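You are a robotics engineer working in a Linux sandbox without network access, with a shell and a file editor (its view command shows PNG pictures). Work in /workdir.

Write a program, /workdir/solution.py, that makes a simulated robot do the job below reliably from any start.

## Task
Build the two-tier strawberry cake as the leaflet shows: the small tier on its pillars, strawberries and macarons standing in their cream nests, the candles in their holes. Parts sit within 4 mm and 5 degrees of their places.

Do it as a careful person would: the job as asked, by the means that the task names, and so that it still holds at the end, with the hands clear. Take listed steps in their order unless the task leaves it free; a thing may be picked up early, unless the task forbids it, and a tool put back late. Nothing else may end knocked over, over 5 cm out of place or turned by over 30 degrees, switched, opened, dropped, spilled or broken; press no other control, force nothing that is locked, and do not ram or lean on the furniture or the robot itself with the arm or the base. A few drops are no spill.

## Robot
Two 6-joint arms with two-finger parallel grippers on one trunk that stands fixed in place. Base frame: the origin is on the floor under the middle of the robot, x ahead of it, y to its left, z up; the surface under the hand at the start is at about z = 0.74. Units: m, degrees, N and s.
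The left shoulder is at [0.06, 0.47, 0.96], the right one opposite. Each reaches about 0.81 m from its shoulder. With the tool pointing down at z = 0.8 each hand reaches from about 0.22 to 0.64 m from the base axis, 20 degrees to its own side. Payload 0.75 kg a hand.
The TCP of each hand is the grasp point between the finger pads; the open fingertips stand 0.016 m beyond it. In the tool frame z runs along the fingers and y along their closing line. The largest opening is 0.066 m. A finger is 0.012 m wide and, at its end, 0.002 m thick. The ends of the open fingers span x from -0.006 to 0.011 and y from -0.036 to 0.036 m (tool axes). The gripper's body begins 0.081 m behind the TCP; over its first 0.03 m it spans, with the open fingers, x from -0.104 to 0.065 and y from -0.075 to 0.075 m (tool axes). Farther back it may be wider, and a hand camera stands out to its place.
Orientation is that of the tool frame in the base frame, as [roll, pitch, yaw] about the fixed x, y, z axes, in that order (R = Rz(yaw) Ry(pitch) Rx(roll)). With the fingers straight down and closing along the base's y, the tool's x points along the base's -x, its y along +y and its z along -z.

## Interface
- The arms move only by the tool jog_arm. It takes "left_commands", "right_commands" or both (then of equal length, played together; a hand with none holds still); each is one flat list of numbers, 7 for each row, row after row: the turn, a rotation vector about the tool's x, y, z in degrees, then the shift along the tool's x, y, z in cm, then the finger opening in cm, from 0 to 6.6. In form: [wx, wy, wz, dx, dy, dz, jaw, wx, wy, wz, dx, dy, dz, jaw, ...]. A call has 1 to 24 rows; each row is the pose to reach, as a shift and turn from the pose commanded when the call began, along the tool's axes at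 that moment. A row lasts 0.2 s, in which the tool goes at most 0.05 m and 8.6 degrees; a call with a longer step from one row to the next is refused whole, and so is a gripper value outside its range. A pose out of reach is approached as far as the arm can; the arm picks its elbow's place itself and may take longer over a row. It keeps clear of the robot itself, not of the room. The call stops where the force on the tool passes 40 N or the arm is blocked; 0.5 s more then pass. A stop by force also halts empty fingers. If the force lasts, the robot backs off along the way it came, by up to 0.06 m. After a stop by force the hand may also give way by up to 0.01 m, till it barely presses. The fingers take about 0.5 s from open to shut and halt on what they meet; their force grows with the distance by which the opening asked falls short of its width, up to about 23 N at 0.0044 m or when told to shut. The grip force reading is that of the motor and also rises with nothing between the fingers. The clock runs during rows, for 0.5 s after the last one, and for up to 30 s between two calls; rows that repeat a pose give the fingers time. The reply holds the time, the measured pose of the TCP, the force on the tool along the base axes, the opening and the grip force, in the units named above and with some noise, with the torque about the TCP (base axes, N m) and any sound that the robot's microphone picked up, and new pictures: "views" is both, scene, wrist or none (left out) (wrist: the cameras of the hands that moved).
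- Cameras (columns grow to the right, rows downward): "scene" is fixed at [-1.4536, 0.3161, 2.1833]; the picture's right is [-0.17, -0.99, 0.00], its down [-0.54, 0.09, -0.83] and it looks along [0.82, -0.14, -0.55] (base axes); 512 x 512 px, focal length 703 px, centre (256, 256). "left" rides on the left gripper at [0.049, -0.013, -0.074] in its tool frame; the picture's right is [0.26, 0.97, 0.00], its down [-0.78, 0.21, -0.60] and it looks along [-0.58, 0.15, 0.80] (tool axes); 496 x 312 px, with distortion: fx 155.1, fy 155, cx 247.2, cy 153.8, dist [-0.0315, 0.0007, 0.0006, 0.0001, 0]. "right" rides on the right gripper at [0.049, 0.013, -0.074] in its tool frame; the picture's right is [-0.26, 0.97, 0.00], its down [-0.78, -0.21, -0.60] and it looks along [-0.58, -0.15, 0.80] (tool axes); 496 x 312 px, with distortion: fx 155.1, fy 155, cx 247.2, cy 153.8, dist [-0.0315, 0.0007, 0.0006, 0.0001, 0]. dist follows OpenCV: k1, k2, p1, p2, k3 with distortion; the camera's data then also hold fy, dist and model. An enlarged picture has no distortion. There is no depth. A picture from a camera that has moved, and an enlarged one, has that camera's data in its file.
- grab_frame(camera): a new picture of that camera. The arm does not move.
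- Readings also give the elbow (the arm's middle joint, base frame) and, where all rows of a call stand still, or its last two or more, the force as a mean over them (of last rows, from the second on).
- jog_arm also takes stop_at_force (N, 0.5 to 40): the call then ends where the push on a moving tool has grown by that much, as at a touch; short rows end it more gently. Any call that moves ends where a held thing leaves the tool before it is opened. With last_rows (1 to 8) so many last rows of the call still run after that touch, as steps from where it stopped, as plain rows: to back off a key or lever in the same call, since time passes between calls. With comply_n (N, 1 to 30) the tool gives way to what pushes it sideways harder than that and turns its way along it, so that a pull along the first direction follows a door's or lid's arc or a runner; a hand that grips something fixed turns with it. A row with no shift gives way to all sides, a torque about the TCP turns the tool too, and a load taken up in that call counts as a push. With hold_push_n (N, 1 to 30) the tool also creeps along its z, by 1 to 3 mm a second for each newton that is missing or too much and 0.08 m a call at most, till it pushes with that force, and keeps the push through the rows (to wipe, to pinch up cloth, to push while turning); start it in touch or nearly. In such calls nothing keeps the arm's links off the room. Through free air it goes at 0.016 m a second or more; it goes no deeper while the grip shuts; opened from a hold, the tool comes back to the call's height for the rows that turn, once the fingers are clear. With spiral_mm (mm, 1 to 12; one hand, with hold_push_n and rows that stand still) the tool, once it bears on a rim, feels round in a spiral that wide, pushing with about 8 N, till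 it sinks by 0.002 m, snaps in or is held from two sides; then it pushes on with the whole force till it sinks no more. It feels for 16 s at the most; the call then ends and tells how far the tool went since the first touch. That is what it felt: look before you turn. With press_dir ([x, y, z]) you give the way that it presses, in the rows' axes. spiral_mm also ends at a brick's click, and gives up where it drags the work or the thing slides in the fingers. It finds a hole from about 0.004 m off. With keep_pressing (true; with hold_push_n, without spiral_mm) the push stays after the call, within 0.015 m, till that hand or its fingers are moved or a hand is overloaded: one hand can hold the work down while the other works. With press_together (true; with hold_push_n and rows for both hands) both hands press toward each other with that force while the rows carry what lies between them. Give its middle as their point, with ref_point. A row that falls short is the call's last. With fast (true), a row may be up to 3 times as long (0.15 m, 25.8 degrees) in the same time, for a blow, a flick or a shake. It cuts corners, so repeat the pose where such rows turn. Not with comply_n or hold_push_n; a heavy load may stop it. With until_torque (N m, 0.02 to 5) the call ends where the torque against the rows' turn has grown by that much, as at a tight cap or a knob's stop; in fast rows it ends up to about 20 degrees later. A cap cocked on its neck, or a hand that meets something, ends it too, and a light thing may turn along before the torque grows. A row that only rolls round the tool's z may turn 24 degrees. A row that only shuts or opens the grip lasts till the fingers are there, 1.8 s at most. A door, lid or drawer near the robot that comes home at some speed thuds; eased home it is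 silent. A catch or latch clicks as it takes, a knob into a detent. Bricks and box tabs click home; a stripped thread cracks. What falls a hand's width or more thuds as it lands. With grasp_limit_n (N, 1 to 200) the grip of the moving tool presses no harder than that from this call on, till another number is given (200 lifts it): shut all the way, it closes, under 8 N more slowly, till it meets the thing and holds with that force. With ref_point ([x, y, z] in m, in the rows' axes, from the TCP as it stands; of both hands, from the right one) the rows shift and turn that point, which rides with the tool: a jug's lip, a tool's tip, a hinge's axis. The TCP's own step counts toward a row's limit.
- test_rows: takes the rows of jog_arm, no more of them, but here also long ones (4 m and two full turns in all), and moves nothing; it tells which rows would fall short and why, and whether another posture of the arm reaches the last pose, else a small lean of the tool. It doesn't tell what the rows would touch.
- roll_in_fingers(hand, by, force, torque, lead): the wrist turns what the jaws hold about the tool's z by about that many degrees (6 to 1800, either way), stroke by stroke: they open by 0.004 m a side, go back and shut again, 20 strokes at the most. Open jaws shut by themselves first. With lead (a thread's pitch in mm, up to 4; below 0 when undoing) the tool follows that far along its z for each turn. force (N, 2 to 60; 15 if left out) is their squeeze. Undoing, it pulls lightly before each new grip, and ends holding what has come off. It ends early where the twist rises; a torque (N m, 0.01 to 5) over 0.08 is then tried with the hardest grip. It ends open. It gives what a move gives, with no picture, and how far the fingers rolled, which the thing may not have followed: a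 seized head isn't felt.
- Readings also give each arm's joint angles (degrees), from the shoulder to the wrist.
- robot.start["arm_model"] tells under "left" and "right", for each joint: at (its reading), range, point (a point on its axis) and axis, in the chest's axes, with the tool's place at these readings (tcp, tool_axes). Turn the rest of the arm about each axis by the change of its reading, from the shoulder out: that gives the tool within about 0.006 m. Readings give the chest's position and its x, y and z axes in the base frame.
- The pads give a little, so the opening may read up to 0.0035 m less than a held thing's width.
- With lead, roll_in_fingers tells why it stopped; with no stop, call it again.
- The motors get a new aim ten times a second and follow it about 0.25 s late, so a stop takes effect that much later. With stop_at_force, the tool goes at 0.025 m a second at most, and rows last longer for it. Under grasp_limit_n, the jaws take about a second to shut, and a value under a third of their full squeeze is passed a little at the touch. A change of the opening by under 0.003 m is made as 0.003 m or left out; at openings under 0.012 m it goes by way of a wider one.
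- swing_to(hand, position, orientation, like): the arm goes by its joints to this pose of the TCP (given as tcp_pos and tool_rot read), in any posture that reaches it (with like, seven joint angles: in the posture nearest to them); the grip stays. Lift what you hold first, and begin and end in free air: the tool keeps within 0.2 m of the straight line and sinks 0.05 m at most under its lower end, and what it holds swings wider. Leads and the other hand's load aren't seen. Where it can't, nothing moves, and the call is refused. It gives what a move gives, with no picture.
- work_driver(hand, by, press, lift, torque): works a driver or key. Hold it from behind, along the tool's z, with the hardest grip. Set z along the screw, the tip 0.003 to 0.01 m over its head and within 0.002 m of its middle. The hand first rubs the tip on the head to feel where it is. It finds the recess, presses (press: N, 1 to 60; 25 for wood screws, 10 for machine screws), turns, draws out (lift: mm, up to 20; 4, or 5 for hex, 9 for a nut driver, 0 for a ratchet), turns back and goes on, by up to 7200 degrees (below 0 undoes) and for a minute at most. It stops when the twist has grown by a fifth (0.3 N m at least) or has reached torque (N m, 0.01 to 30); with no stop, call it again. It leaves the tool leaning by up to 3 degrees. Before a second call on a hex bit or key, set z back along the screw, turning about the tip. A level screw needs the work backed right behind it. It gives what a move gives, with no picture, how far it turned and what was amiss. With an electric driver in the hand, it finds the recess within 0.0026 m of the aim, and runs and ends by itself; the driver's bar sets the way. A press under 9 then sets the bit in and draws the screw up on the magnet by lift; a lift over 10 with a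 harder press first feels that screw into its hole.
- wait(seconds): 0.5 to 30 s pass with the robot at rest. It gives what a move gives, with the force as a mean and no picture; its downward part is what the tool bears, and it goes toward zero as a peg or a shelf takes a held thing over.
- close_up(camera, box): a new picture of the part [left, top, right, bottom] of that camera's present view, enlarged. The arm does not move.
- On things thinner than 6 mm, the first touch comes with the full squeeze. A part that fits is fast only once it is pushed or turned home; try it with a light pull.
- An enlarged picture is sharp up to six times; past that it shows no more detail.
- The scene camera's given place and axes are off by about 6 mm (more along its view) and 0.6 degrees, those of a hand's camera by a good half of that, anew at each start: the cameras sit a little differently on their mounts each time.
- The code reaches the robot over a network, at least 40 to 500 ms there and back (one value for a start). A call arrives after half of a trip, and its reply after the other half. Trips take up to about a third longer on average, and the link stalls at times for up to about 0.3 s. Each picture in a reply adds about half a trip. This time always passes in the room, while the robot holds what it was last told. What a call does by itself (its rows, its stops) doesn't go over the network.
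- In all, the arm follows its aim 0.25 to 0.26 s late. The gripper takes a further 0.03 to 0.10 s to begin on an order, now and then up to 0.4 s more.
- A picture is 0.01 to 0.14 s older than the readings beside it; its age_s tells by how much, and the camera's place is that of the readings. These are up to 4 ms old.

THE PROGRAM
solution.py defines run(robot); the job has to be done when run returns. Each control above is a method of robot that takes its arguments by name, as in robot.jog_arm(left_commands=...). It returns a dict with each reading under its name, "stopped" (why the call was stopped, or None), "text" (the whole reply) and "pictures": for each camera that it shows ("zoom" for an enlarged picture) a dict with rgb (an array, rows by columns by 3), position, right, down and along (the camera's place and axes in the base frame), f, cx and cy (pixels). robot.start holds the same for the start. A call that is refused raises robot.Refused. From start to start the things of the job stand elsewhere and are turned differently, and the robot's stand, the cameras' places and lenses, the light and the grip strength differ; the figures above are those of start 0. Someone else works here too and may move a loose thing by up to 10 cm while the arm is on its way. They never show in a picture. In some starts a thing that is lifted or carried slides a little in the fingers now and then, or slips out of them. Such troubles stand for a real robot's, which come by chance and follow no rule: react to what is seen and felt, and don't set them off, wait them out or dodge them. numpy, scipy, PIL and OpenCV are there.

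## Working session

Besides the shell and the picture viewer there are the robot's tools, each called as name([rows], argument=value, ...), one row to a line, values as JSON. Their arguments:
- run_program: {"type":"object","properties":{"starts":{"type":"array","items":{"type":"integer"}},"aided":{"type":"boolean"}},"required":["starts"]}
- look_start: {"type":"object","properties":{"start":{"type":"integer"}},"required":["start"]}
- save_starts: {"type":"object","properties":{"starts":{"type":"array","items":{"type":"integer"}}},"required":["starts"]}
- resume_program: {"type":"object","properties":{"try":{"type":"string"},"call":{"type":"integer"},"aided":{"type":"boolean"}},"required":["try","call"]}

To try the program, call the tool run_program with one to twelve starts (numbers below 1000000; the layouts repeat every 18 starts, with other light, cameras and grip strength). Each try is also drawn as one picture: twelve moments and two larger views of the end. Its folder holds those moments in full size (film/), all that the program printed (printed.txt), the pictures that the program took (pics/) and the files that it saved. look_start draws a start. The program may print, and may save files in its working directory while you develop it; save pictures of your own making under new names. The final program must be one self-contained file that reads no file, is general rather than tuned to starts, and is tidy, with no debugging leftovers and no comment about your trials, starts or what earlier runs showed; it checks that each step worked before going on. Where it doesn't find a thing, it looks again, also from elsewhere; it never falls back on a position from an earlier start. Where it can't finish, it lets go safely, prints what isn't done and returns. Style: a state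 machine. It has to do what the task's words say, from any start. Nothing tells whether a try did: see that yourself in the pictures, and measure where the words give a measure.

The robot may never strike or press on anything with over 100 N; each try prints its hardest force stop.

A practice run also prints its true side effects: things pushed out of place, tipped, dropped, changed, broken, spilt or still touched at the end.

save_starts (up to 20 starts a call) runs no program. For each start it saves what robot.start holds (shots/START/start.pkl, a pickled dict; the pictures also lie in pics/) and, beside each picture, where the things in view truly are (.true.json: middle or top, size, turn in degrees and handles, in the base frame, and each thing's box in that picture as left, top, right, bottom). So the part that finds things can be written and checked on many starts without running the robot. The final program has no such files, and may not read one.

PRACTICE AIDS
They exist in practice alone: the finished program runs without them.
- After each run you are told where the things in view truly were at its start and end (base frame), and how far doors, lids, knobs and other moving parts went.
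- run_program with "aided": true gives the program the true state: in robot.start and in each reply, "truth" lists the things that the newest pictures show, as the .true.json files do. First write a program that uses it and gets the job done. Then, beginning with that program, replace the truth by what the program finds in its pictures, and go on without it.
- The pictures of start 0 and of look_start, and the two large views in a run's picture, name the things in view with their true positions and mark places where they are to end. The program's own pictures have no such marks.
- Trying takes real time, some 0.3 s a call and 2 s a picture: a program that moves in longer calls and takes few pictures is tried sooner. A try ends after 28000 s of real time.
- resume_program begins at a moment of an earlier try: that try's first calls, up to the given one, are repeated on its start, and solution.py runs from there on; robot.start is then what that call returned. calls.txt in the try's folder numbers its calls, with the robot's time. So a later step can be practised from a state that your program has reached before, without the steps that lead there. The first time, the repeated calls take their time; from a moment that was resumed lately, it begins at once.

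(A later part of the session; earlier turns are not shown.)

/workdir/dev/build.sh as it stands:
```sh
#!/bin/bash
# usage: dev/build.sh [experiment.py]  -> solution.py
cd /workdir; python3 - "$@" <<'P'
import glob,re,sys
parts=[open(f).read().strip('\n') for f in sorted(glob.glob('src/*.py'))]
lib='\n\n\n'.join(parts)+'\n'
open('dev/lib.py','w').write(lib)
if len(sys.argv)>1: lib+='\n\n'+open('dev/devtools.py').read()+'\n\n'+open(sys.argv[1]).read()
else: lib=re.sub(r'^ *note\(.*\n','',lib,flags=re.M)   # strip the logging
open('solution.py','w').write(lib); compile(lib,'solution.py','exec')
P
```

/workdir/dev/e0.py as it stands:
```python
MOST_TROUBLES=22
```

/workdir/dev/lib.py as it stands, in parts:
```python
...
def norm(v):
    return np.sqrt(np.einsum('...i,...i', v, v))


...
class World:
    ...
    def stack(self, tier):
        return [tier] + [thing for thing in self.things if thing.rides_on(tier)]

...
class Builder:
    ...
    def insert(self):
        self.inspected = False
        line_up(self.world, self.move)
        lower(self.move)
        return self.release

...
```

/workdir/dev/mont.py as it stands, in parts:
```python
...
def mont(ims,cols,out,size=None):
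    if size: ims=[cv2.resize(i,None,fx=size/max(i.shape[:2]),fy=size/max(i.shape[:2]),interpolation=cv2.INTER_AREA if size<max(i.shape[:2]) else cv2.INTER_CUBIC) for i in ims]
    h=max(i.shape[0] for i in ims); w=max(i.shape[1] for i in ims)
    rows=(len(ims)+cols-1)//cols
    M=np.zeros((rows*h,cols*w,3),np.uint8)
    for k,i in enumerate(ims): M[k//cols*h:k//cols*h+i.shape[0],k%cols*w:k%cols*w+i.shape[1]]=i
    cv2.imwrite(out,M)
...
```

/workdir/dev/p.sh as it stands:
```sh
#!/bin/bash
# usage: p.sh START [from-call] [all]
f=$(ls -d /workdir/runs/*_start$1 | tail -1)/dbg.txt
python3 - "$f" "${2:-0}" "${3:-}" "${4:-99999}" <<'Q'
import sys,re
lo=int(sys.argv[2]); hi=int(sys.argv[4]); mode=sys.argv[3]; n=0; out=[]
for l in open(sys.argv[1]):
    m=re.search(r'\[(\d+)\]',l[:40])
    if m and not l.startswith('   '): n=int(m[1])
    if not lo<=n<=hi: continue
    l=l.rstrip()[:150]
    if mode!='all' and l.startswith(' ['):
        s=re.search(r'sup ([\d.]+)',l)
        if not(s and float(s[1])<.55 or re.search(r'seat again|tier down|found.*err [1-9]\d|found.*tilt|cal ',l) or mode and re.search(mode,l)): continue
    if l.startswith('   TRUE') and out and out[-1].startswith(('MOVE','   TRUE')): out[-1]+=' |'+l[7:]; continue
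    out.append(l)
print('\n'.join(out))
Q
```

View /workdir/dev/m.png

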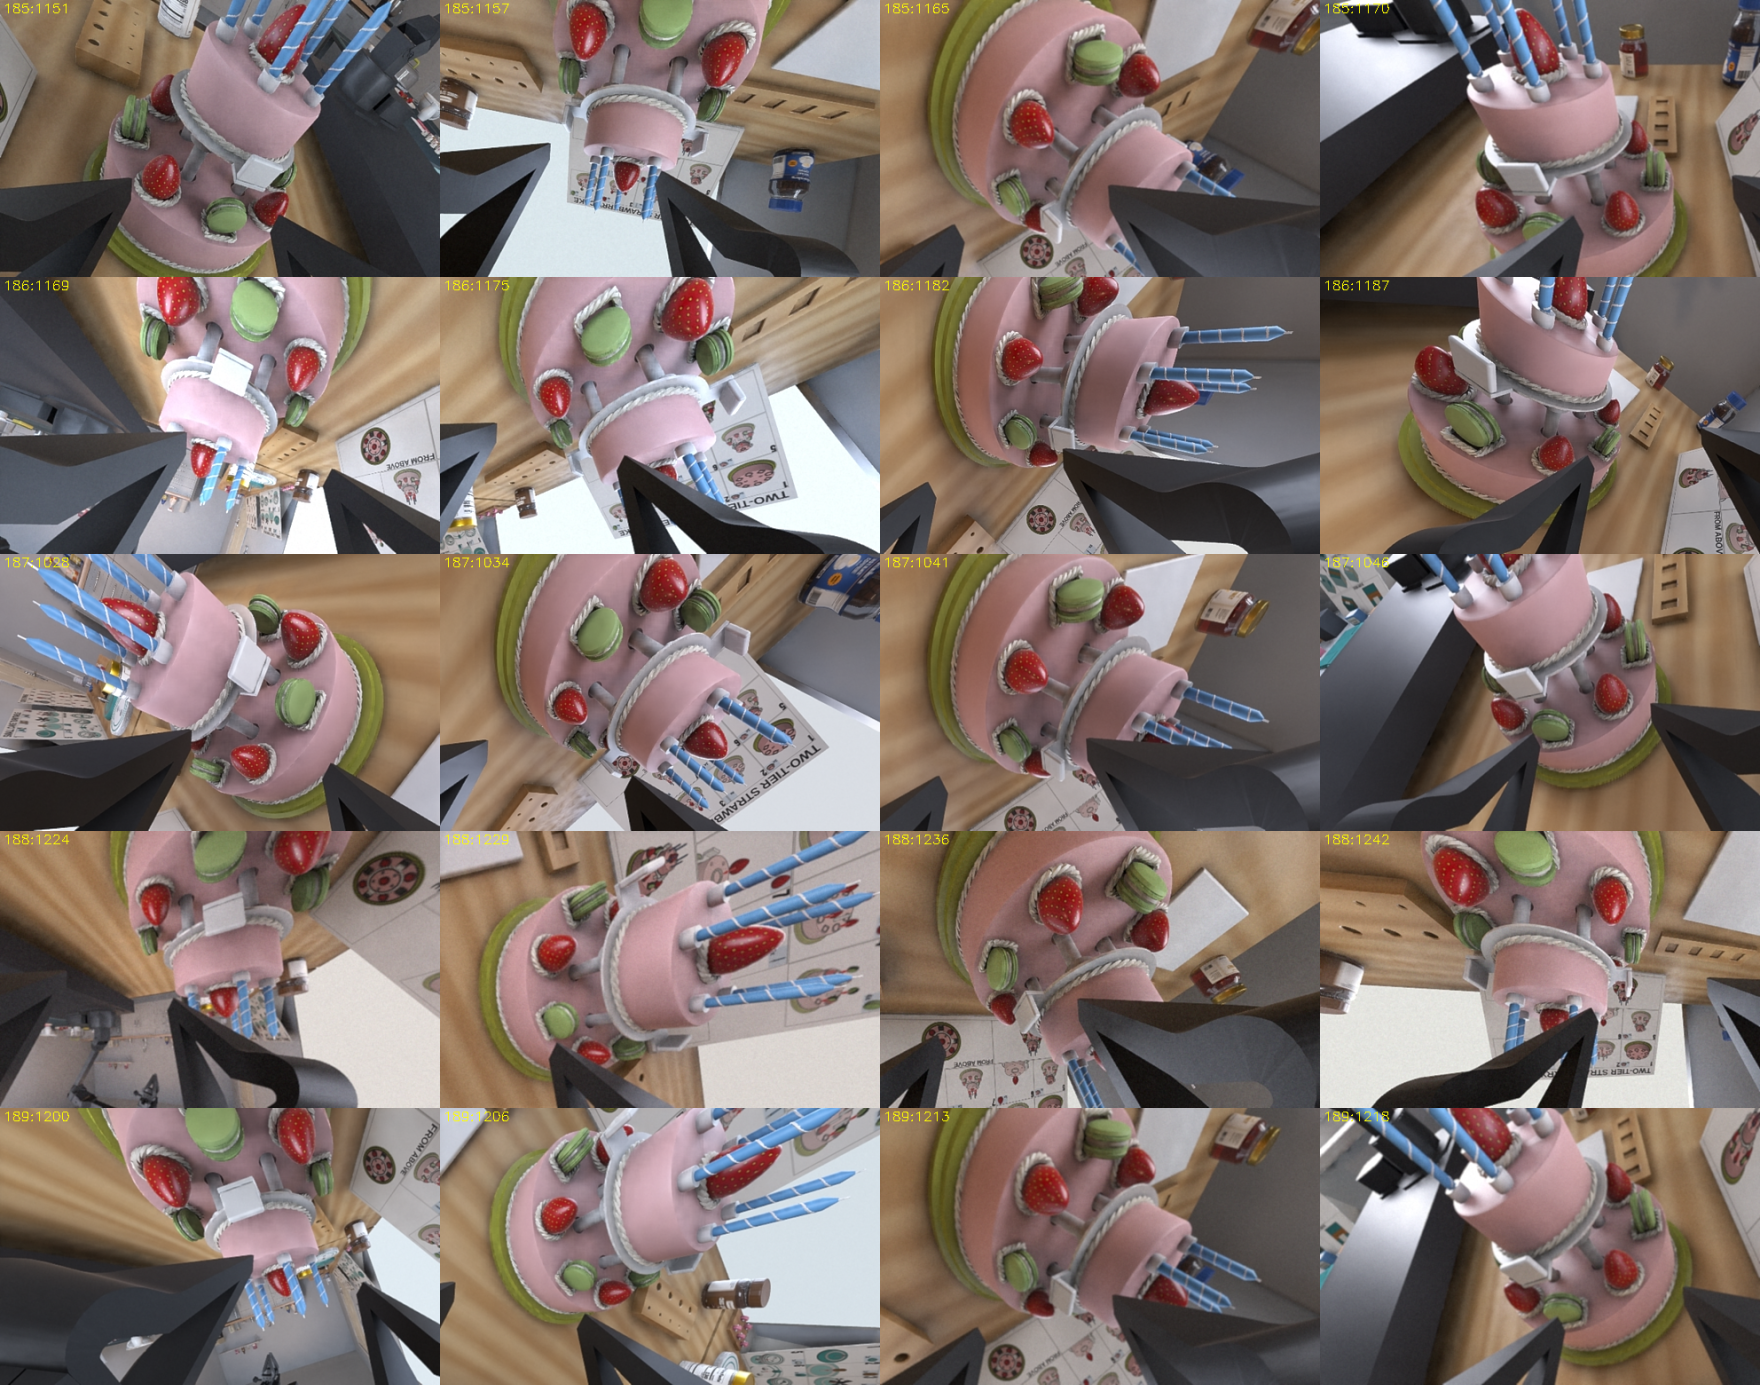

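```bash
cd /workdir; cat > dev/meas.py <<'P'
# offsets of the reported true end positions from the seats; input lines: start | large x y yaw | small x y yaw | pillars | candles | berries
import sys,numpy as np
def ring(c,r,a): a=np.radians(c[2]+np.array(a)); return c[:2]+r*np.stack([np.cos(a),np.sin(a)],1)
def worst(p,seats): 
    d=np.linalg.norm(p.reshape(-1,1,2)-seats,axis=2); assert len(set(d.argmin(1)))==len(d); return '%d x %.1f'%(len(d),d.min(1).max())
for l in sys.stdin:
    s,L,S,P,C,B=[np.array(x.split(),float) for x in l.split('|')]
    print(int(s[0]),'tier %.1f mm %d deg'%(np.linalg.norm(L[:2]-S[:2]),(S[2]-L[2]+45)%90-45),'| pillars',worst(P,ring(L,42.93,45+90*np.arange(4))),
      '| candles',worst(C,ring(S,42,90+72*np.arange(5))),'| berries',worst(B,np.vstack([ring(L,85,45+90*np.arange(4)),S[:2]])))
P
python3 dev/meas.py <<'E'
180|512 31 -93|512 31 -92|544 60 483 63 480 2 541 -1|527 70 554 30 480 57 524 -10 477 7|568 -32 449 -26 513 31 574 87 455 93
181|515 -55 -84|515 -55 -84|541 -22 548 -82 481 -28 488 -89|523 -15 556 -51 478 -35 532 -94 483 -84|515 -56 449 -3 581 -108 568 10 462 -122
182|520 43 -90|521 42 -89|551 73 490 73 551 12 490 12|534 82 564 42 487 67 535 2 488 17|522 43 580 103 581 -16 461 103 461 -17
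183|527 -34 -86|528 -34 -86|555 -1 560 -62 495 -6 499 -66|537 7 570 -31 492 -11 544 -73 496 -61|582 31 472 -98 528 -33 463 20 591 -88
184|496 -55 176|497 -55 -94|464 -83 525 -87 468 -23|513 -16 539 -58 465 -28 461 -78 507 -96|498 -55 440 9 560 1 432 -111 552 -118
185|504 -47 -90|504 -47 -90|534 -17 534 -77 474 -77 474 -16|518 -7 547 -47 471 -23 517 -87 471 -72|444 12 564 -108 444 -108 505 -46 565 12
186|435 -7 -94|435 -7 -93|467 22 403 -35 463 -39 406 25|450 32 477 -10 402 19 446 -48 400 -30|378 56 435 -6 371 -64 498 50 491 -71
187|461 56 -172|461 56 -82|487 90 495 30 427 82 435 22|469 98 503 61 425 76 480 18 432 27|513 124 393 108 462 57 410 -11 529 6
188|513 -29 -87|512 -29 -87|541 3 544 -57 484 -61 481 0|524 11 555 -27 477 -5 528 -68 480 -55|450 28 575 -86 570 33 455 -92 513 -29
189|514 -42 -94|514 -42 -94|486 -9 542 -74 482 -70|530 -3 556 -45 524 -83 482 -15 479 -64|460 23 580 13 451 -97 515 -41 570 -106
E
awk '$2>1560 && $2<2100 && $4!="close_up"' runs/056_start181/calls.txt | awk '{printf "%s:%d ",$1,$2}' | cut -c1-1800
```

```text
180 tier 0.0 mm 1 deg | pillars 4 x 0.3 | candles 5 x 1.1 | berries 5 x 1.5
181 tier 0.0 mm 0 deg | pillars 4 x 1.1 | candles 5 x 1.3 | berries 5 x 1.5
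182 tier 1.4 mm 1 deg | pillars 4 x 0.9 | candles 5 x 1.2 | berries 5 x 1.4
183 tier 1.0 mm 0 deg | pillars 4 x 0.6 | candles 5 x 1.2 | berries 5 x 1.8
184 tier 1.0 mm 0 deg | pillars 3 x 0.9 | candles 5 x 0.8 | berries 5 x 1.2
185 tier 0.0 mm 0 deg | pillars 4 x 0.7 | candles 5 x 1.2 | berries 5 x 1.4
186 tier 0.0 mm 1 deg | pillars 4 x 0.9 | candles 5 x 0.8 | berries 5 x 1.7
187 tier 0.0 mm 0 deg | pillars 4 x 0.3 | candles 5 x 1.2 | berries 5 x 1.4
188 tier 1.0 mm 0 deg | pillars 4 x 1.2 | candles 5 x 1.3 | berries 5 x 1.2
189 tier 0.0 mm 0 deg | pillars 3 x 0.6 | candles 5 x 0.7 | berries 5 x 2.0
849:1562 850:1566 851:1568 854:1571 857:1577 858:1578 859:1581 862:1584 865:1597 866:1600 867:1602 869:1605 870:1608 871:1610 872:1616 873:1619 874:1624 875:1625 876:1629 877:1629 878:1631 879:1635 880:1637 881:1639 883:1641 885:1645 886:1651 887:1652 889:1656 891:1659 892:1662 893:1665 894:1667 895:1671 896:1673 897:1677 898:1680 899:1682 900:1686 901:1689 902:1692 903:1695 904:1697 905:1701 906:1702 907:1703 908:1708 909:1709 910:1714 911:1718 912:1719 913:1721 914:1725 915:1726 916:1728 917:1730 918:1731 920:1735 922:1738 924:1741 925:1745 926:1747 929:1751 932:1757 933:1758 934:1761 937:1764 940:1770 941:1776 942:1777 944:1781 946:1784 947:1787 948:1790 949:1792 950:1795 951:1798 952:1801 953:1804 954:1806 955:1810 956:1811 957:1812 958:1817 959:1818 960:1823 961:1827 962:1827 963:1829 964:1833 965:1834 966:1837 967:1839 969:1841 971:1844 973:1848 974:1853 975:1855 978:1858 981:1862 982:1865 985:1869 988:1875 989:1881 990:1881 992:1885 994:1888 995:1891 996:1894 997:1896 998:1899 999:1902 1000:1906 1001:1909 1002:1912 1003:1915 1004:1917 1005:1921 1006:1922 1007:1923 1008:1928 1009:1929 1010:1934 1011:1938 1012:1939 1013:1941 1014:1945 1015:1946 1016:1948 1017:1951 1018:1953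 1019:1954 1021:1958 1023:1960 1025:1965 1026:1968 1027:1970 1030:1975 1033:1980 1034:1982 1035:1985 1038:1989 1041:1995 1042:2000 1043:2001 1045:2005 1047:2008 1048:2011 1049:2014 1050:2017 1051:2019 1052:2022 1053:2025 1054:2028 1055:2033 1056:2034 1057:2039 1058:2041 1059:2044 1062:2049 1063:2050 1064:2056 1065:2057 1066:2059 1067:2061 1068:2066 1069:2067 1070:2069 1071:2070 1072:2072 1073:2076 1074:2080 1075:2084 1076:2086 1077:2088 1079:2090 1082:2093 1083:2096 1086:2099 
```

```bash
cd /workdir; python3 - <<'P'
import cv2,sys,os
sys.path.insert(0,'dev'); from mont import mont
ims=[cv2.imread(f'runs/056_start181/film/{n}.png') for n in ('08_1327s','09_1810s')]
print(ims[0].shape)
if os.path.exists('dev/m.png'): os.remove('dev/m.png')
mont(ims,2,'dev/m.png',700)
P
```

```text
(400, 640, 3)
```

View /workdir/dev/m.png

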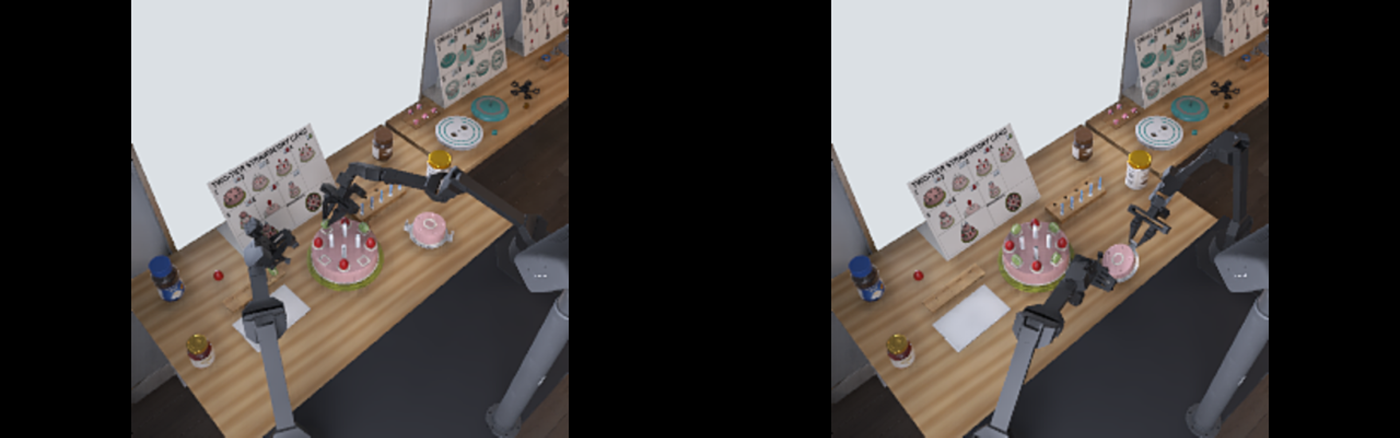

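```bash
cd /workdir; dev/build.sh dev/e0.py
```

```text
(no output)
```

run_program(starts=[181,190,191,192,193,194,195,196,197], aided=true)

```text
start 181: the program ran to its end; ended at 2507 s after 1384 calls; force stops 0; side effects: none; picture: runs/057_start181/film.png
truly, at the start (base frame, m): large cake tier middle [0.546, -0.052, 0.781], turned -88.0 degrees; small cake tier middle [0.38, -0.361, 0.774], turned -150.0 degrees; cake pillar middle [0.639, -0.255, 0.798], turned -91.0 degrees; cake pillar middle [0.639, -0.307, 0.798], turned -91.0 degrees; cake pillar middle [0.638, -0.359, 0.798], turned -91.0 degrees; cake pillar middle [0.637, -0.411, 0.798], turned -91.0 degrees; birthday candle middle [0.588, -0.24, 0.788], turned -91.0 degrees; birthday candle middle [0.587, -0.286, 0.788], turned -91.0 degrees; birthday candle middle [0.586, -0.332, 0.788], turned -91.0 degrees; birthday candle middle [0.585, -0.378, 0.788], turned -91.0 degrees; birthday candle middle [0.585, -0.424, 0.788], turned -91.0 degrees; hulled strawberry middle [0.721, 0.278, 0.759], turned -52.0 degrees; hulled strawberry middle [0.644, 0.381, 0.759], turned -78.0 degrees; hulled strawberry middle [0.325, -0.043, 0.759], turned -151.0 degrees; hulled strawberry middle [0.289, 0.304, 0.759], turned -52.0 degrees; hulled strawberry middle [0.445, 0.088, 0.754], turned -176.0 degrees
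truly, at the end (base frame, m): large cake tier middle [0.514, -0.055, 0.781], turned -84.0 degrees; small cake tier middle [0.514, -0.055, 0.892], turned -84.0 degrees; cake pillar middle [0.541, -0.022, 0.818], turned -50.0 degrees; cake pillar middle [0.547, -0.082, 0.818], turned -50.0 degrees; cake pillar middle [0.481, -0.027, 0.818], turned -51.0 degrees; cake pillar middle [0.487, -0.088, 0.818], turned -40.0 degrees; birthday candle middle [0.523, -0.014, 0.942], turned -60.0 degrees; birthday candle middle [0.556, -0.051, 0.942], turned -34.0 degrees; birthday candle middle [0.477, -0.034, 0.942], turned -63.0 degrees; birthday candle middle [0.482, -0.083, 0.942], turned -64.0 degrees; birthday candle middle [0.531, -0.094, 0.942], turned -56.0 degrees; hulled strawberry middle [0.448, -0.001, 0.835], turned -83.0 degrees; hulled strawberry middle [0.568, 0.01, 0.835], turned -170.0 degrees; hulled strawberry middle [0.579, -0.108, 0.835], turned -174.0 degrees; hulled strawberry middle [0.46, -0.12, 0.835], turned 133.0 degrees; hulled strawberry middle [0.514, -0.056, 0.939], turned -130.0 degrees
insert: the strawberry cannot be made out in the left hand
insert: the macaron cannot be made out in the left hand
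insert: the macaron does not go into its seat
take_tier: the small tier is not where it was
carry: a move ended early: stopped in row 8 (left hand): the held thing left the tool; the commanded pose is now the measured one
a strawberry has dropped
insert: the strawberry could not be lined up with its seat
The cake is built.

start 190: the program ran to its end; ended at 2803 s after 1212 calls; force stops 0; side effects: none; picture: runs/057_start190/film.png
truly, at the start (base frame, m): large cake tier middle [0.494, -0.039, 0.781], turned -89.0 degrees; small cake tier middle [0.361, -0.377, 0.774], turned 63.0 degrees; cake pillar middle [0.615, -0.285, 0.798], turned -93.0 degrees; cake pillar middle [0.612, -0.337, 0.798], turned -93.0 degrees; cake pillar middle [0.61, -0.389, 0.798], turned -93.0 degrees; hulled strawberry middle [0.731, 0.175, 0.759], turned 67.0 degrees; hulled strawberry middle [0.458, 0.18, 0.767], turned 85.0 degrees; hulled strawberry middle [0.73, 0.254, 0.759], turned -70.0 degrees; hulled strawberry middle [0.331, 0.189, 0.759], turned -128.0 degrees; pistachio macaron middle [0.597, 0.308, 0.764], turned -16.0 degrees; pistachio macaron middle [0.597, 0.256, 0.764], turned -16.0 degrees; pistachio macaron middle [0.597, 0.204, 0.764], turned -16.0 degrees; pistachio macaron middle [0.597, 0.152, 0.764], turned -16.0 degrees; cocoa tin middle [0.532, -0.57, 0.804], turned -90.0 degrees; centre knob middle [0.555, -0.945, 0.747], turned -90.0 degrees; berry board middle [0.482, 0.275, 0.744], turned -90.0 degrees
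truly, at the end (base frame, m): large cake tier middle [0.478, -0.056, 0.781], turned -89.0 degrees; small cake tier middle [0.478, -0.056, 0.892], turned -89.0 degrees; cake pillar middle [0.508, -0.025, 0.818], turned -77.0 degrees; cake pillar middle [0.509, -0.086, 0.818], turned -77.0 degrees; cake pillar middle [0.447, -0.026, 0.818], turned -55.0 degrees; cake pillar middle [0.448, -0.087, 0.818], turned -32.0 degrees; birthday candle middle [0.491, -0.016, 0.942], turned -60.0 degrees; birthday candle middle [0.52, -0.055, 0.942], turned -48.0 degrees; birthday candle middle [0.444, -0.033, 0.942], turned -60.0 degrees; birthday candle middle [0.492, -0.096, 0.942], turned -67.0 degrees; birthday candle middle [0.445, -0.082, 0.942], turned -46.0 degrees; hulled strawberry middle [0.478, -0.057, 0.939], turned 6.0 degrees; hulled strawberry middle [0.42, -0.118, 0.835], turned -133.0 degrees; hulled strawberry middle [0.417, 0.003, 0.835], turned 81.0 degrees; hulled strawberry middle [0.537, 0.006, 0.835], turned -120.0 degrees; hulled strawberry middle [0.539, -0.115, 0.835], turned -99.0 degrees
insert: the macaron cannot be made out in the right hand
The cake is built.

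start 191: the program ran to its end; ended at 2389 s after 1086 calls; force stops 0; side effects: none; picture: runs/057_start191/film.png
truly, at the start (base frame, m): large cake tier middle [0.53, -0.061, 0.781], turned -90.0 degrees; small cake tier middle [0.373, -0.321, 0.774], turned 73.0 degrees; cake pillar middle [0.602, -0.249, 0.798], turned -78.0 degrees; cake pillar middle [0.613, -0.3, 0.798], turned -78.0 degrees; cake pillar middle [0.623, -0.351, 0.798], turned -78.0 degrees; cake pillar middle [0.634, -0.402, 0.798], turned -78.0 degrees; birthday candle middle [0.548, -0.246, 0.788], turned -78.0 degrees; birthday candle middle [0.558, -0.291, 0.788], turned -78.0 degrees; birthday candle middle [0.567, -0.336, 0.788], turned -78.0 degrees; birthday candle middle [0.576, -0.381, 0.788], turned -78.0 degrees; hulled strawberry middle [0.319, 0.036, 0.759], turned 71.0 degrees; hulled strawberry middle [0.698, 0.211, 0.759], turned -111.0 degrees; hulled strawberry middle [0.325, -0.088, 0.759], turned -177.0 degrees; hulled strawberry middle [0.472, 0.076, 0.754], turned -7.0 degrees; hulled strawberry middle [0.399, 0.405, 0.759], turned -145.0 degrees; pistachio macaron middle [0.612, 0.307, 0.764], turned -14.0 degrees
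truly, at the end (base frame, m): large cake tier middle [0.503, -0.078, 0.781], turned -92.0 degrees; small cake tier middle [0.503, -0.078, 0.892], turned -92.0 degrees; cake pillar middle [0.474, -0.047, 0.818], turned -49.0 degrees; cake pillar middle [0.472, -0.107, 0.818], turned -59.0 degrees; birthday candle middle [0.517, -0.038, 0.942], turned -36.0 degrees; birthday candle middle [0.545, -0.079, 0.942], turned -68.0 degrees; birthday candle middle [0.47, -0.053, 0.942], turned -60.0 degrees; birthday candle middle [0.515, -0.119, 0.942], turned -52.0 degrees; birthday candle middle [0.317, -0.15, 0.746], turned -50.0 degrees; hulled strawberry middle [0.441, -0.136, 0.835], turned 42.0 degrees; hulled strawberry middle [0.444, -0.016, 0.835], turned -126.0 degrees; hulled strawberry middle [0.561, -0.14, 0.835], turned 165.0 degrees; hulled strawberry middle [0.502, -0.077, 0.939], turned 74.0 degrees; hulled strawberry middle [0.565, -0.02, 0.835], turned 3.0 degrees; pistachio macaron middle [0.5, -0.166, 0.834], turned 178.0 degrees; pistachio macaron middle [0.592, -0.08, 0.834], turned 89.0 degrees
insert: the candle cannot be set down there as it is held
carry: the candle cannot be set down there as it is held
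carry: the candle cannot be set down there as it is held
recover_held: there is no place to set the candle down
recover_held: there is no place to set the candle down
recover_held: there is no place to set the candle down
recover_held: there is no place to set the candle down
Not done: 1 x candle, the last look over the cake

start 192: the program ran to its end; ended at 2854 s after 1184 calls; force stops 0; side effects: none; picture: runs/057_start192/film.png
truly, at the start (base frame, m): large cake tier middle [0.493, -0.004, 0.781], turned -89.0 degrees; small cake tier middle [0.364, -0.268, 0.774], turned 158.0 degrees; cake pillar middle [0.635, -0.243, 0.798], turned -97.0 degrees; cake pillar middle [0.629, -0.295, 0.798], turned -97.0 degrees; cake pillar middle [0.622, -0.346, 0.798], turned -97.0 degrees; cake pillar middle [0.616, -0.398, 0.798], turned -97.0 degrees; birthday candle middle [0.586, -0.223, 0.788], turned -97.0 degrees; birthday candle middle [0.58, -0.269, 0.788], turned -97.0 degrees; birthday candle middle [0.574, -0.314, 0.788], turned -97.0 degrees; birthday candle middle [0.568, -0.36, 0.788], turned -97.0 degrees; birthday candle middle [0.562, -0.405, 0.788], turned -97.0 degrees; hulled strawberry middle [0.671, 0.134, 0.759], turned 89.0 degrees; hulled strawberry middle [0.397, 0.384, 0.767], turned 81.0 degrees; hulled strawberry middle [0.662, 0.19, 0.759], turned 171.0 degrees; hulled strawberry middle [0.538, 0.168, 0.759], turned 166.0 degrees; hulled strawberry middle [0.707, 0.364, 0.759], turned 68.0 degrees
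truly, at the end (base frame, m): large cake tier middle [0.491, -0.045, 0.781], turned -89.0 degrees; small cake tier middle [0.492, -0.046, 0.892], turned -89.0 degrees; cake pillar middle [0.521, -0.015, 0.818], turned -55.0 degrees; cake pillar middle [0.461, -0.015, 0.818], turned -54.0 degrees; cake pillar middle [0.522, -0.075, 0.818], turned -77.0 degrees; cake pillar middle [0.462, -0.076, 0.818], turned -78.0 degrees; birthday candle middle [0.505, -0.006, 0.942], turned -63.0 degrees; birthday candle middle [0.534, -0.046, 0.942], turned -50.0 degrees; birthday candle middle [0.458, -0.022, 0.942], turned -63.0 degrees; birthday candle middle [0.506, -0.086, 0.942], turned -72.0 degrees; birthday candle middle [0.458, -0.071, 0.942], turned -19.0 degrees; hulled strawberry middle [0.492, -0.045, 0.939], turned 66.0 degrees; hulled strawberry middle [0.43, 0.013, 0.835], turned 74.0 degrees; hulled strawberry middle [0.55, 0.016, 0.835], turned 129.0 degrees; hulled strawberry middle [0.552, -0.104, 0.835], turned -164.0 degrees; hulled strawberry middle [0.432, -0.107, 0.835], turned 54.0 degrees
take_tier: the small tier is not where it was
The cake is built.

start 193: the program ran to its end; ended at 2375 s after 1199 calls; force stops 0; side effects: none; picture: runs/057_start193/film.png
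truly, at the start (base frame, m): large cake tier middle [0.431, -0.062, 0.781], turned -176.0 degrees; small cake tier middle [0.374, -0.38, 0.774], turned 135.0 degrees; cake pillar middle [0.634, -0.305, 0.798], turned -88.0 degrees; cake pillar middle [0.635, -0.357, 0.798], turned -88.0 degrees; cake pillar middle [0.637, -0.409, 0.798], turned -88.0 degrees; cake pillar middle [0.639, -0.461, 0.798], turned -88.0 degrees; hulled strawberry middle [0.297, 0.163, 0.759], turned 88.0 degrees; hulled strawberry middle [0.686, 0.22, 0.759], turned -130.0 degrees; hulled strawberry middle [0.59, 0.427, 0.759], turned -46.0 degrees; hulled strawberry middle [0.557, 0.221, 0.759], turned 143.0 degrees; hulled strawberry middle [0.353, 0.367, 0.759], turned 114.0 degrees; pistachio macaron middle [0.597, 0.308, 0.764], turned 15.0 degrees; pistachio macaron middle [0.597, 0.256, 0.764], turned 15.0 degrees; pistachio macaron middle [0.597, 0.204, 0.764], turned 15.0 degrees; pistachio macaron middle [0.597, 0.152, 0.764], turned 15.0 degrees; berry board middle [0.467, 0.23, 0.744], turned -90.0 degrees
truly, at the end (base frame, m): large cake tier middle [0.474, -0.061, 0.781], turned -174.0 degrees; small cake tier middle [0.475, -0.061, 0.892], turned -84.0 degrees; cake pillar middle [0.501, -0.028, 0.818], turned -50.0 degrees; cake pillar middle [0.508, -0.088, 0.818], turned -50.0 degrees; cake pillar middle [0.448, -0.095, 0.818], turned -48.0 degrees; cake pillar middle [0.441, -0.034, 0.818], turned -28.0 degrees; birthday candle middle [0.483, -0.021, 0.942], turned -59.0 degrees; birthday candle middle [0.517, -0.057, 0.942], turned -65.0 degrees; birthday candle middle [0.438, -0.041, 0.942], turned -48.0 degrees; birthday candle middle [0.492, -0.1, 0.942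], turned -38.0 degrees; birthday candle middle [0.444, -0.09, 0.942], turned 16.0 degrees; hulled strawberry middle [0.54, -0.114, 0.835], turned 64.0 degrees; hulled strawberry middle [0.422, -0.127, 0.835], turned -103.0 degrees; hulled strawberry middle [0.409, -0.008, 0.835], turned -174.0 degrees; hulled strawberry middle [0.474, -0.061, 0.939], turned 162.0 degrees; hulled strawberry middle [0.528, 0.004, 0.835], turned -179.0 degrees
reach: the strawberry is not where it was
insert: a move ended early: stopped in row 5 (left hand): the held thing left the tool; the commanded pose is now the measured one
a strawberry has dropped
The cake is built.

start 194: the program ran to its end; ended at 2195 s after 1127 calls; force stops 0; side effects: none; picture: runs/057_start194/film.png
truly, at the start (base frame, m): large cake tier middle [0.534, 0.007, 0.781], turned -88.0 degrees; small cake tier middle [0.348, -0.299, 0.774], turned 98.0 degrees; cake pillar middle [0.593, -0.228, 0.798], turned -101.0 degrees; cake pillar middle [0.583, -0.279, 0.798], turned -101.0 degrees; cake pillar middle [0.573, -0.33, 0.798], turned -101.0 degrees; cake pillar middle [0.563, -0.381, 0.798], turned -101.0 degrees; birthday candle middle [0.544, -0.204, 0.788], turned -101.0 degrees; birthday candle middle [0.536, -0.249, 0.788], turned -101.0 degrees; birthday candle middle [0.527, -0.295, 0.788], turned -101.0 degrees; birthday candle middle [0.518, -0.34, 0.788], turned -101.0 degrees; birthday candle middle [0.51, -0.385, 0.788], turned -101.0 degrees; hulled strawberry middle [0.444, 0.443, 0.759], turned -146.0 degrees; hulled strawberry middle [0.349, 0.107, 0.759], turned 157.0 degrees; hulled strawberry middle [0.654, 0.195, 0.759], turned 21.0 degrees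; hulled strawberry middle [0.553, 0.22, 0.757], turned 88.0 degrees; hulled strawberry middle [0.307, 0.183, 0.759], turned -57.0 degrees
truly, at the end (base frame, m): large cake tier middle [0.5, 0.015, 0.781], turned -83.0 degrees; small cake tier middle [0.5, 0.015, 0.892], turned -84.0 degrees; cake pillar middle [0.534, -0.012, 0.818], turned -50.0 degrees; cake pillar middle [0.467, 0.042, 0.818], turned -50.0 degrees; cake pillar middle [0.474, -0.019, 0.818], turned -57.0 degrees; birthday candle middle [0.509, 0.056, 0.942], turned 8.0 degrees; birthday candle middle [0.542, 0.019, 0.942], turned 16.0 degrees; birthday candle middle [0.464, 0.035, 0.942], turned -31.0 degrees; birthday candle middle [0.518, -0.024, 0.942], turned -32.0 degrees; birthday candle middle [0.469, -0.014, 0.942], turned -27.0 degrees; hulled strawberry middle [0.434, 0.067, 0.835], turned 115.0 degrees; hulled strawberry middle [0.566, -0.038, 0.835], turned 139.0 degrees; hulled strawberry middle [0.552, 0.081, 0.835], turned -36.0 degrees; hulled strawberry middle [0.501, 0.014, 0.939], turned 163.0 degrees; hulled strawberry middle [0.447, -0.051, 0.835], turned -178.0 degrees; pistachio macaron middle [0.587, 0.026, 0.834], turned -83.0 degrees
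The cake is built.

start 195: the program ran to its end; ended at 2933 s after 1172 calls; force stops 0; side effects: none; picture: runs/057_start195/film.png
truly, at the start (base frame, m): large cake tier middle [0.384, -0.096, 0.781], turned -171.0 degrees; small cake tier middle [0.4, -0.421, 0.774], turned -166.0 degrees; cake pillar middle [0.621, -0.344, 0.798], turned -90.0 degrees; cake pillar middle [0.621, -0.396, 0.798], turned -90.0 degrees; cake pillar middle [0.621, -0.448, 0.798], turned -90.0 degrees; cake pillar middle [0.621, -0.5, 0.798], turned -90.0 degrees; birthday candle middle [0.569, -0.33, 0.788], turned -90.0 degrees; birthday candle middle [0.569, -0.376, 0.788], turned -90.0 degrees; birthday candle middle [0.569, -0.468, 0.788], turned -90.0 degrees; birthday candle middle [0.569, -0.514, 0.788], turned -90.0 degrees; hulled strawberry middle [0.474, 0.235, 0.767], turned 100.0 degrees; hulled strawberry middle [0.525, 0.321, 0.759], turned 87.0 degrees; hulled strawberry middle [0.616, -0.188, 0.759], turned -144.0 degrees; hulled strawberry middle [0.695, 0.247, 0.759], turned -127.0 degrees; hulled strawberry middle [0.349, 0.242, 0.759], turned -13.0 degrees; pistachio macaron middle [0.597, 0.258, 0.764], turned -16.0 degrees
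truly, at the end (base frame, m): large cake tier middle [0.427, -0.093, 0.781], turned -168.0 degrees; small cake tier middle [0.427, -0.093, 0.892], turned -78.0 degrees; cake pillar middle [0.45, -0.057, 0.818], turned -44.0 degrees; cake pillar middle [0.404, -0.129, 0.818], turned -44.0 degrees; cake pillar middle [0.391, -0.069, 0.818], turned -44.0 degrees; cake pillar middle [0.463, -0.116, 0.818], turned -44.0 degrees; birthday candle middle [0.469, -0.084, 0.942], turned -63.0 degrees; birthday candle middle [0.432, -0.05, 0.942], turned -56.0 degrees; birthday candle middle [0.448, -0.129, 0.942], turned -59.0 degrees; birthday candle middle [0.389, -0.076, 0.942], turned -24.0 degrees; birthday candle middle [0.4, -0.124, 0.942], turned -145.0 degrees; hulled strawberry middle [0.474, -0.022, 0.835], turned 62.0 degrees; hulled strawberry middle [0.427, -0.092, 0.939], turned -27.0 degrees; hulled strawberry middle [0.498, -0.139, 0.835], turned -84.0 degrees; hulled strawberry middle [0.382, -0.163, 0.835], turned -102.0 degrees; hulled strawberry middle [0.357, -0.047, 0.835], turned -11.0 degrees
The cake is built.

start 196: the program ran to its end; ended at 2651 s after 1234 calls; force stops 0; side effects: none; picture: runs/057_start196/film.png
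truly, at the start (base frame, m): large cake tier middle [0.545, -0.058, 0.781], turned -89.0 degrees; small cake tier middle [0.363, -0.309, 0.774], turned 10.0 degrees; cake pillar middle [0.644, -0.279, 0.798], turned -86.0 degrees; cake pillar middle [0.647, -0.331, 0.798], turned -86.0 degrees; cake pillar middle [0.65, -0.383, 0.798], turned -86.0 degrees; cake pillar middle [0.653, -0.435, 0.798], turned -86.0 degrees; birthday candle middle [0.591, -0.269, 0.788], turned -86.0 degrees; birthday candle middle [0.594, -0.314, 0.788], turned -86.0 degrees; birthday candle middle [0.597, -0.36, 0.788], turned -86.0 degrees; birthday candle middle [0.599, -0.406, 0.788], turned -86.0 degrees; birthday candle middle [0.602, -0.452, 0.788], turned -86.0 degrees; hulled strawberry middle [0.459, 0.309, 0.767], turned -8.0 degrees; hulled strawberry middle [0.69, 0.18, 0.759], turned -94.0 degrees; hulled strawberry middle [0.373, -0.18, 0.759], turned 24.0 degrees; hulled strawberry middle [0.359, 0.092, 0.759], turned 176.0 degrees; hulled strawberry middle [0.73, 0.259, 0.759], turned -94.0 degrees
truly, at the end (base frame, m): large cake tier middle [0.513, -0.051, 0.781], turned -87.0 degrees; small cake tier middle [0.513, -0.051, 0.892], turned -87.0 degrees; cake pillar middle [0.484, -0.083, 0.818], turned -60.0 degrees; cake pillar middle [0.481, -0.022, 0.818], turned -52.0 degrees; cake pillar middle [0.545, -0.08, 0.818], turned -53.0 degrees; birthday candle middle [0.525, -0.011, 0.942], turned -27.0 degrees; birthday candle middle [0.556, -0.049, 0.942], turned -30.0 degrees; birthday candle middle [0.529, -0.091, 0.942], turned -70.0 degrees; birthday candle middle [0.479, -0.028, 0.942], turned -43.0 degrees; birthday candle middle [0.481, -0.078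, 0.942], turned -30.0 degrees; hulled strawberry middle [0.449, 0.005, 0.835], turned -64.0 degrees; hulled strawberry middle [0.514, -0.05, 0.939], turned -89.0 degrees; hulled strawberry middle [0.575, -0.108, 0.835], turned -177.0 degrees; hulled strawberry middle [0.456, -0.115, 0.835], turned 147.0 degrees; hulled strawberry middle [0.569, 0.011, 0.835], turned -150.0 degrees; pistachio macaron middle [0.517, -0.14, 0.834], turned -177.0 degrees
The cake is built.

start 197: the program ran to its end; ended at 2162 s after 1097 calls; force stops 0; side effects: none; picture: runs/057_start197/film.png
truly, at the start (base frame, m): large cake tier middle [0.525, -0.039, 0.781], turned -175.0 degrees; small cake tier middle [0.391, -0.411, 0.774], turned 159.0 degrees; cake pillar middle [0.651, -0.289, 0.798], turned -101.0 degrees; cake pillar middle [0.641, -0.34, 0.798], turned -101.0 degrees; cake pillar middle [0.631, -0.391, 0.798], turned -101.0 degrees; cake pillar middle [0.621, -0.442, 0.798], turned -101.0 degrees; birthday candle middle [0.602, -0.265, 0.788], turned -101.0 degrees; birthday candle middle [0.593, -0.31, 0.788], turned -101.0 degrees; birthday candle middle [0.585, -0.356, 0.788], turned -101.0 degrees; birthday candle middle [0.576, -0.401, 0.788], turned -101.0 degrees; birthday candle middle [0.567, -0.446, 0.788], turned -101.0 degrees; hulled strawberry middle [0.297, 0.306, 0.759], turned 103.0 degrees; hulled strawberry middle [0.344, -0.081, 0.759], turned 137.0 degrees; hulled strawberry middle [0.698, 0.41, 0.759], turned -6.0 degrees; hulled strawberry middle [0.278, 0.176, 0.759], turned 74.0 degrees; hulled strawberry middle [0.503, 0.165, 0.767], turned -142.0 degrees
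truly, at the end (base frame, m): large cake tier middle [0.494, -0.036, 0.781], turned -178.0 degrees; small cake tier middle [0.494, -0.037, 0.892], turned -87.0 degrees; cake pillar middle [0.523, -0.005, 0.818], turned -54.0 degrees; cake pillar middle [0.525, -0.066, 0.818], turned -78.0 degrees; cake pillar middle [0.462, -0.007, 0.818], turned -54.0 degrees; cake pillar middle [0.465, -0.068, 0.818], turned -77.0 degrees; birthday candle middle [0.506, 0.004, 0.942], turned -44.0 degrees; birthday candle middle [0.537, -0.035, 0.942], turned -49.0 degrees; birthday candle middle [0.51, -0.077, 0.942], turned -70.0 degrees; birthday candle middle [0.46, -0.014, 0.942], turned -61.0 degrees; birthday candle middle [0.462, -0.064, 0.942], turned -32.0 degrees; hulled strawberry middle [0.431, 0.022, 0.835], turned -31.0 degrees; hulled strawberry middle [0.555, -0.093, 0.835], turned -82.0 degrees; hulled strawberry middle [0.495, -0.037, 0.939], turned -79.0 degrees; hulled strawberry middle [0.435, -0.097, 0.835], turned -78.0 degrees; hulled strawberry middle [0.551, 0.025, 0.835], turned -82.0 degrees
The cake is built.
```

```bash
cd /workdir; cp dev/final_a.py solution.py; cd dev; timeout 500 python3 v.py 57
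```

```text
181 {'tier': '0/0', 'pillar': '0 0 0 0', 'candle': '0 0 0 0 0 2 1', 'strawberry': '0 0 0 0 0'}
190 {'tier': '0/0 0/0', 'pillar': '0 0 0 0', 'candle': '0 0 0 0 0 0 0', 'strawberry': '0 0 0 0 0', 'macaron': '90/1 90/0 90/0 90/0 90/-43'}
191 {'tier': '0/0', 'pillar': '0 0 0 0', 'candle': '0 0 0 0 1 2 0', 'strawberry': '0 0 0 0 0', 'macaron': '90/0 90/-43 90/1'}
192 {'tier': '0/0 1/0', 'pillar': '0 0 0 0', 'candle': '0 0 0 0 0 1 0', 'strawberry': '0 0 0 0 0'}
193 {'tier': '0/0 0/-2', 'pillar': '0 0 0 0', 'candle': '0 0 0 0 0 1', 'strawberry': '0 0 0 0 0 9', 'macaron': '90/0 90/-1 90/-39 90/0'}
194 {'tier': '0/-1 1/-1', 'pillar': '0 0 0 0', 'candle': '0 0 0 0 0 0', 'strawberry': '0 0 0 0 0 11'}
195 {'tier': '0/0 0/-3', 'pillar': '0 0 0 0', 'candle': '0 0 0 0 0 1 1 1', 'strawberry': '0 0 0 0 0 3', 'macaron': '90/-1'}
196 {'tier': '0/0 1/0', 'pillar': '0 0 0 0', 'candle': '0 0 0 0 0 1', 'strawberry': '0 0 0 0 0'}
197 {'tier': '0/1 1/0', 'pillar': '0 0 0 0', 'candle': '0 0 0 0 0 0 2', 'strawberry': '0 0 0 0 0'}
```

```bash
cd /workdir; tail -42 runs/057_start191/dbg.txt | grep -v TRUE | cut -c1-150; echo; dev/p.sh 181 1000 x | grep -B3 -A9 "left the tool" | cut -c1-170 | head -40; echo; dev/p.sh 193 0 x | grep -B3 -A12 "left the tool" | cut -c1-170 | head -40
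```

```text
 [1061] take [-1.  -0.   0.2]
 [1062] width 0.0062 0.0076
 [1070] anchor right sup 0.87 [62] [54] [-1.1 -0.6  0.3  0.   0.3  0.2]
 [1072] anchor left sup 0.88 [57] [50] [-0.9  2.   0.5 -0.1  0.3  0.5]
 [1072] grip sup 0.88 [21 29] [19 25] [   8.8    1.2   20.6 -134.7  100.7   63.2]
TROUBLE [1072] insert the candle cannot be set down there as it is held ['insert', 'line_up', 'aim_at_seat']
>recover [1072] t2351
>recover_held [1072] t2351
TROUBLE [1073] carry the candle cannot be set down there as it is held ['carry', 'bring_over', 'aim_at_seat']
>recover [1073] t2355
>recover_held [1073] t2355
TROUBLE [1074] carry the candle cannot be set down there as it is held ['carry', 'bring_over', 'aim_at_seat']
>recover [1074] t2356
>recover_held [1074] t2356
TROUBLE [1075] recover_held there is no place to set the candle down ['recover_held', 'divert']
>recover [1075] t2358
>recover_held [1075] t2358
TROUBLE [1076] recover_held there is no place to set the candle down ['recover_held', 'divert']
>recover [1076] t2360
>recover_held [1076] t2360
TROUBLE [1077] recover_held there is no place to set the candle down ['recover_held', 'divert']
>recover [1077] t2362
>recover_held [1077] t2362
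TROUBLE [1078] recover_held there is no place to set the candle down ['recover_held', 'divert']
>recover [1078] t2364
>recover_held [1078] t2364
>finish [1079] t2366
real 2106 cpu 290 sim 2388.7 {'swing_to': array([2. , 0.8]), 'jog_arm': array([ 675., 1453.]), 'close_up': array([409., 231.])}


>examine [901] t1809
 [911] found strawberry (550,220,757) tilt 63 err 7
MOVE [911] t1836 strawberry left c6.8 (550,220,757) -> (467,-60,927) tilt 4/59
   !! 931 jog_arm stopped in row 5 (left hand): the held thing left the tool; the commanded pose is now the measured one []
TROUBLE [931] insert a move ended early: stopped in row 5 (left hand): the held thing left the tool; the commanded pose is now the measured one ['inse
>recover [931] t1887
>recover_held [931] t1887
>search [934] t1893
 [947] found strawberry (475,-48,937) tilt 17 err 12
>examine [947] t1916
 [956] found strawberry (465,-61,939) tilt 5 err 9
MOVE [956] t1939 candle right c0.1 (573,-293,787) -> (476,-19,920) tilt 22/22 | [ 0.  -1.2  0.8] 0
MOVE [1006] t2046 candle right c0.1 (574,-339,788) -> (509,-56,920) tilt 22/22 | [ 0.2 -0.4  0.6] 0
MOVE [1042] t2112 candle right c0.1 (576,-385,788) -> (430,-39,920) tilt 22/22 | [-0.8 -0.3  0.6] 0
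MOVE [1080] t2186 candle right c0.1 (577,-432,787) -> (484,-98,920) tilt 22/22 | [ 1.  -0.7  0.3] 0
MOVE [1114] t2248 candle right c0.2 (579,-478,788) -> (435,-88,920) tilt 22/22 | [ 0.3 -1.2  0.2] 0
>inspect [1149] t2308
```

```bash
cd /workdir/dev; cat f.py; timeout 300 python3 f.py 57 191 grip 1040 1075 8; grep -n "\[10[3-7][0-9]\]" ../runs/057_start191/dbg.txt | grep -E "MOVE|grip|near|line" | cut -c1-140
```

```text
# usage: f.py run start what lo hi [max] [full]
from off import *
run,start,what,lo,hi=int(sys.argv[1]),sys.argv[2],sys.argv[3],int(sys.argv[4]),int(sys.argv[5]); mx=int(sys.argv[6]) if len(sys.argv)>6 else 8
ims=[]
for k,n,sh,T,vs,g in fits(run,start,what,lo,hi):
    for v in vs: ims.append(draw(v,sh,T,z=1.4) if len(sys.argv)>7 else crop(v,sh,T,f'{n} {k}'))
show(ims[:mx],2 if len(sys.argv)>7 else 4)
511: [1036] grip sup 0.86 [38 53] [27 51] [-0.3  0.  -0.9  0.1  1.  -0.1]
512: [1036] line [  1.4   0.9 -48.7] 1.2194
515: [1043] grip sup 0.89 [43 60] [32 60] [-0.3  0.5  0.3  0.6  0.9 -0.2]
516: [1043] line [  0.1  -0.2 -27.5] 0.9372
525:MOVE [1053] t2305 candle right c0.1 (580,-424,788) -> (463,-100,919) tilt 22/22 
526: [1058] near sup 0.97 [64] [62] [ 0.9  0.1 -0.3 -0.  -0.5 -0.1]
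531: [1072] grip sup 0.88 [21 29] [19 25] [   8.8    1.2   20.6 -134.7  100.7   63.2]
532:TROUBLE [1072] insert the candle cannot be set down there as it is held ['insert', 'line_up', 'aim_at_seat']
```

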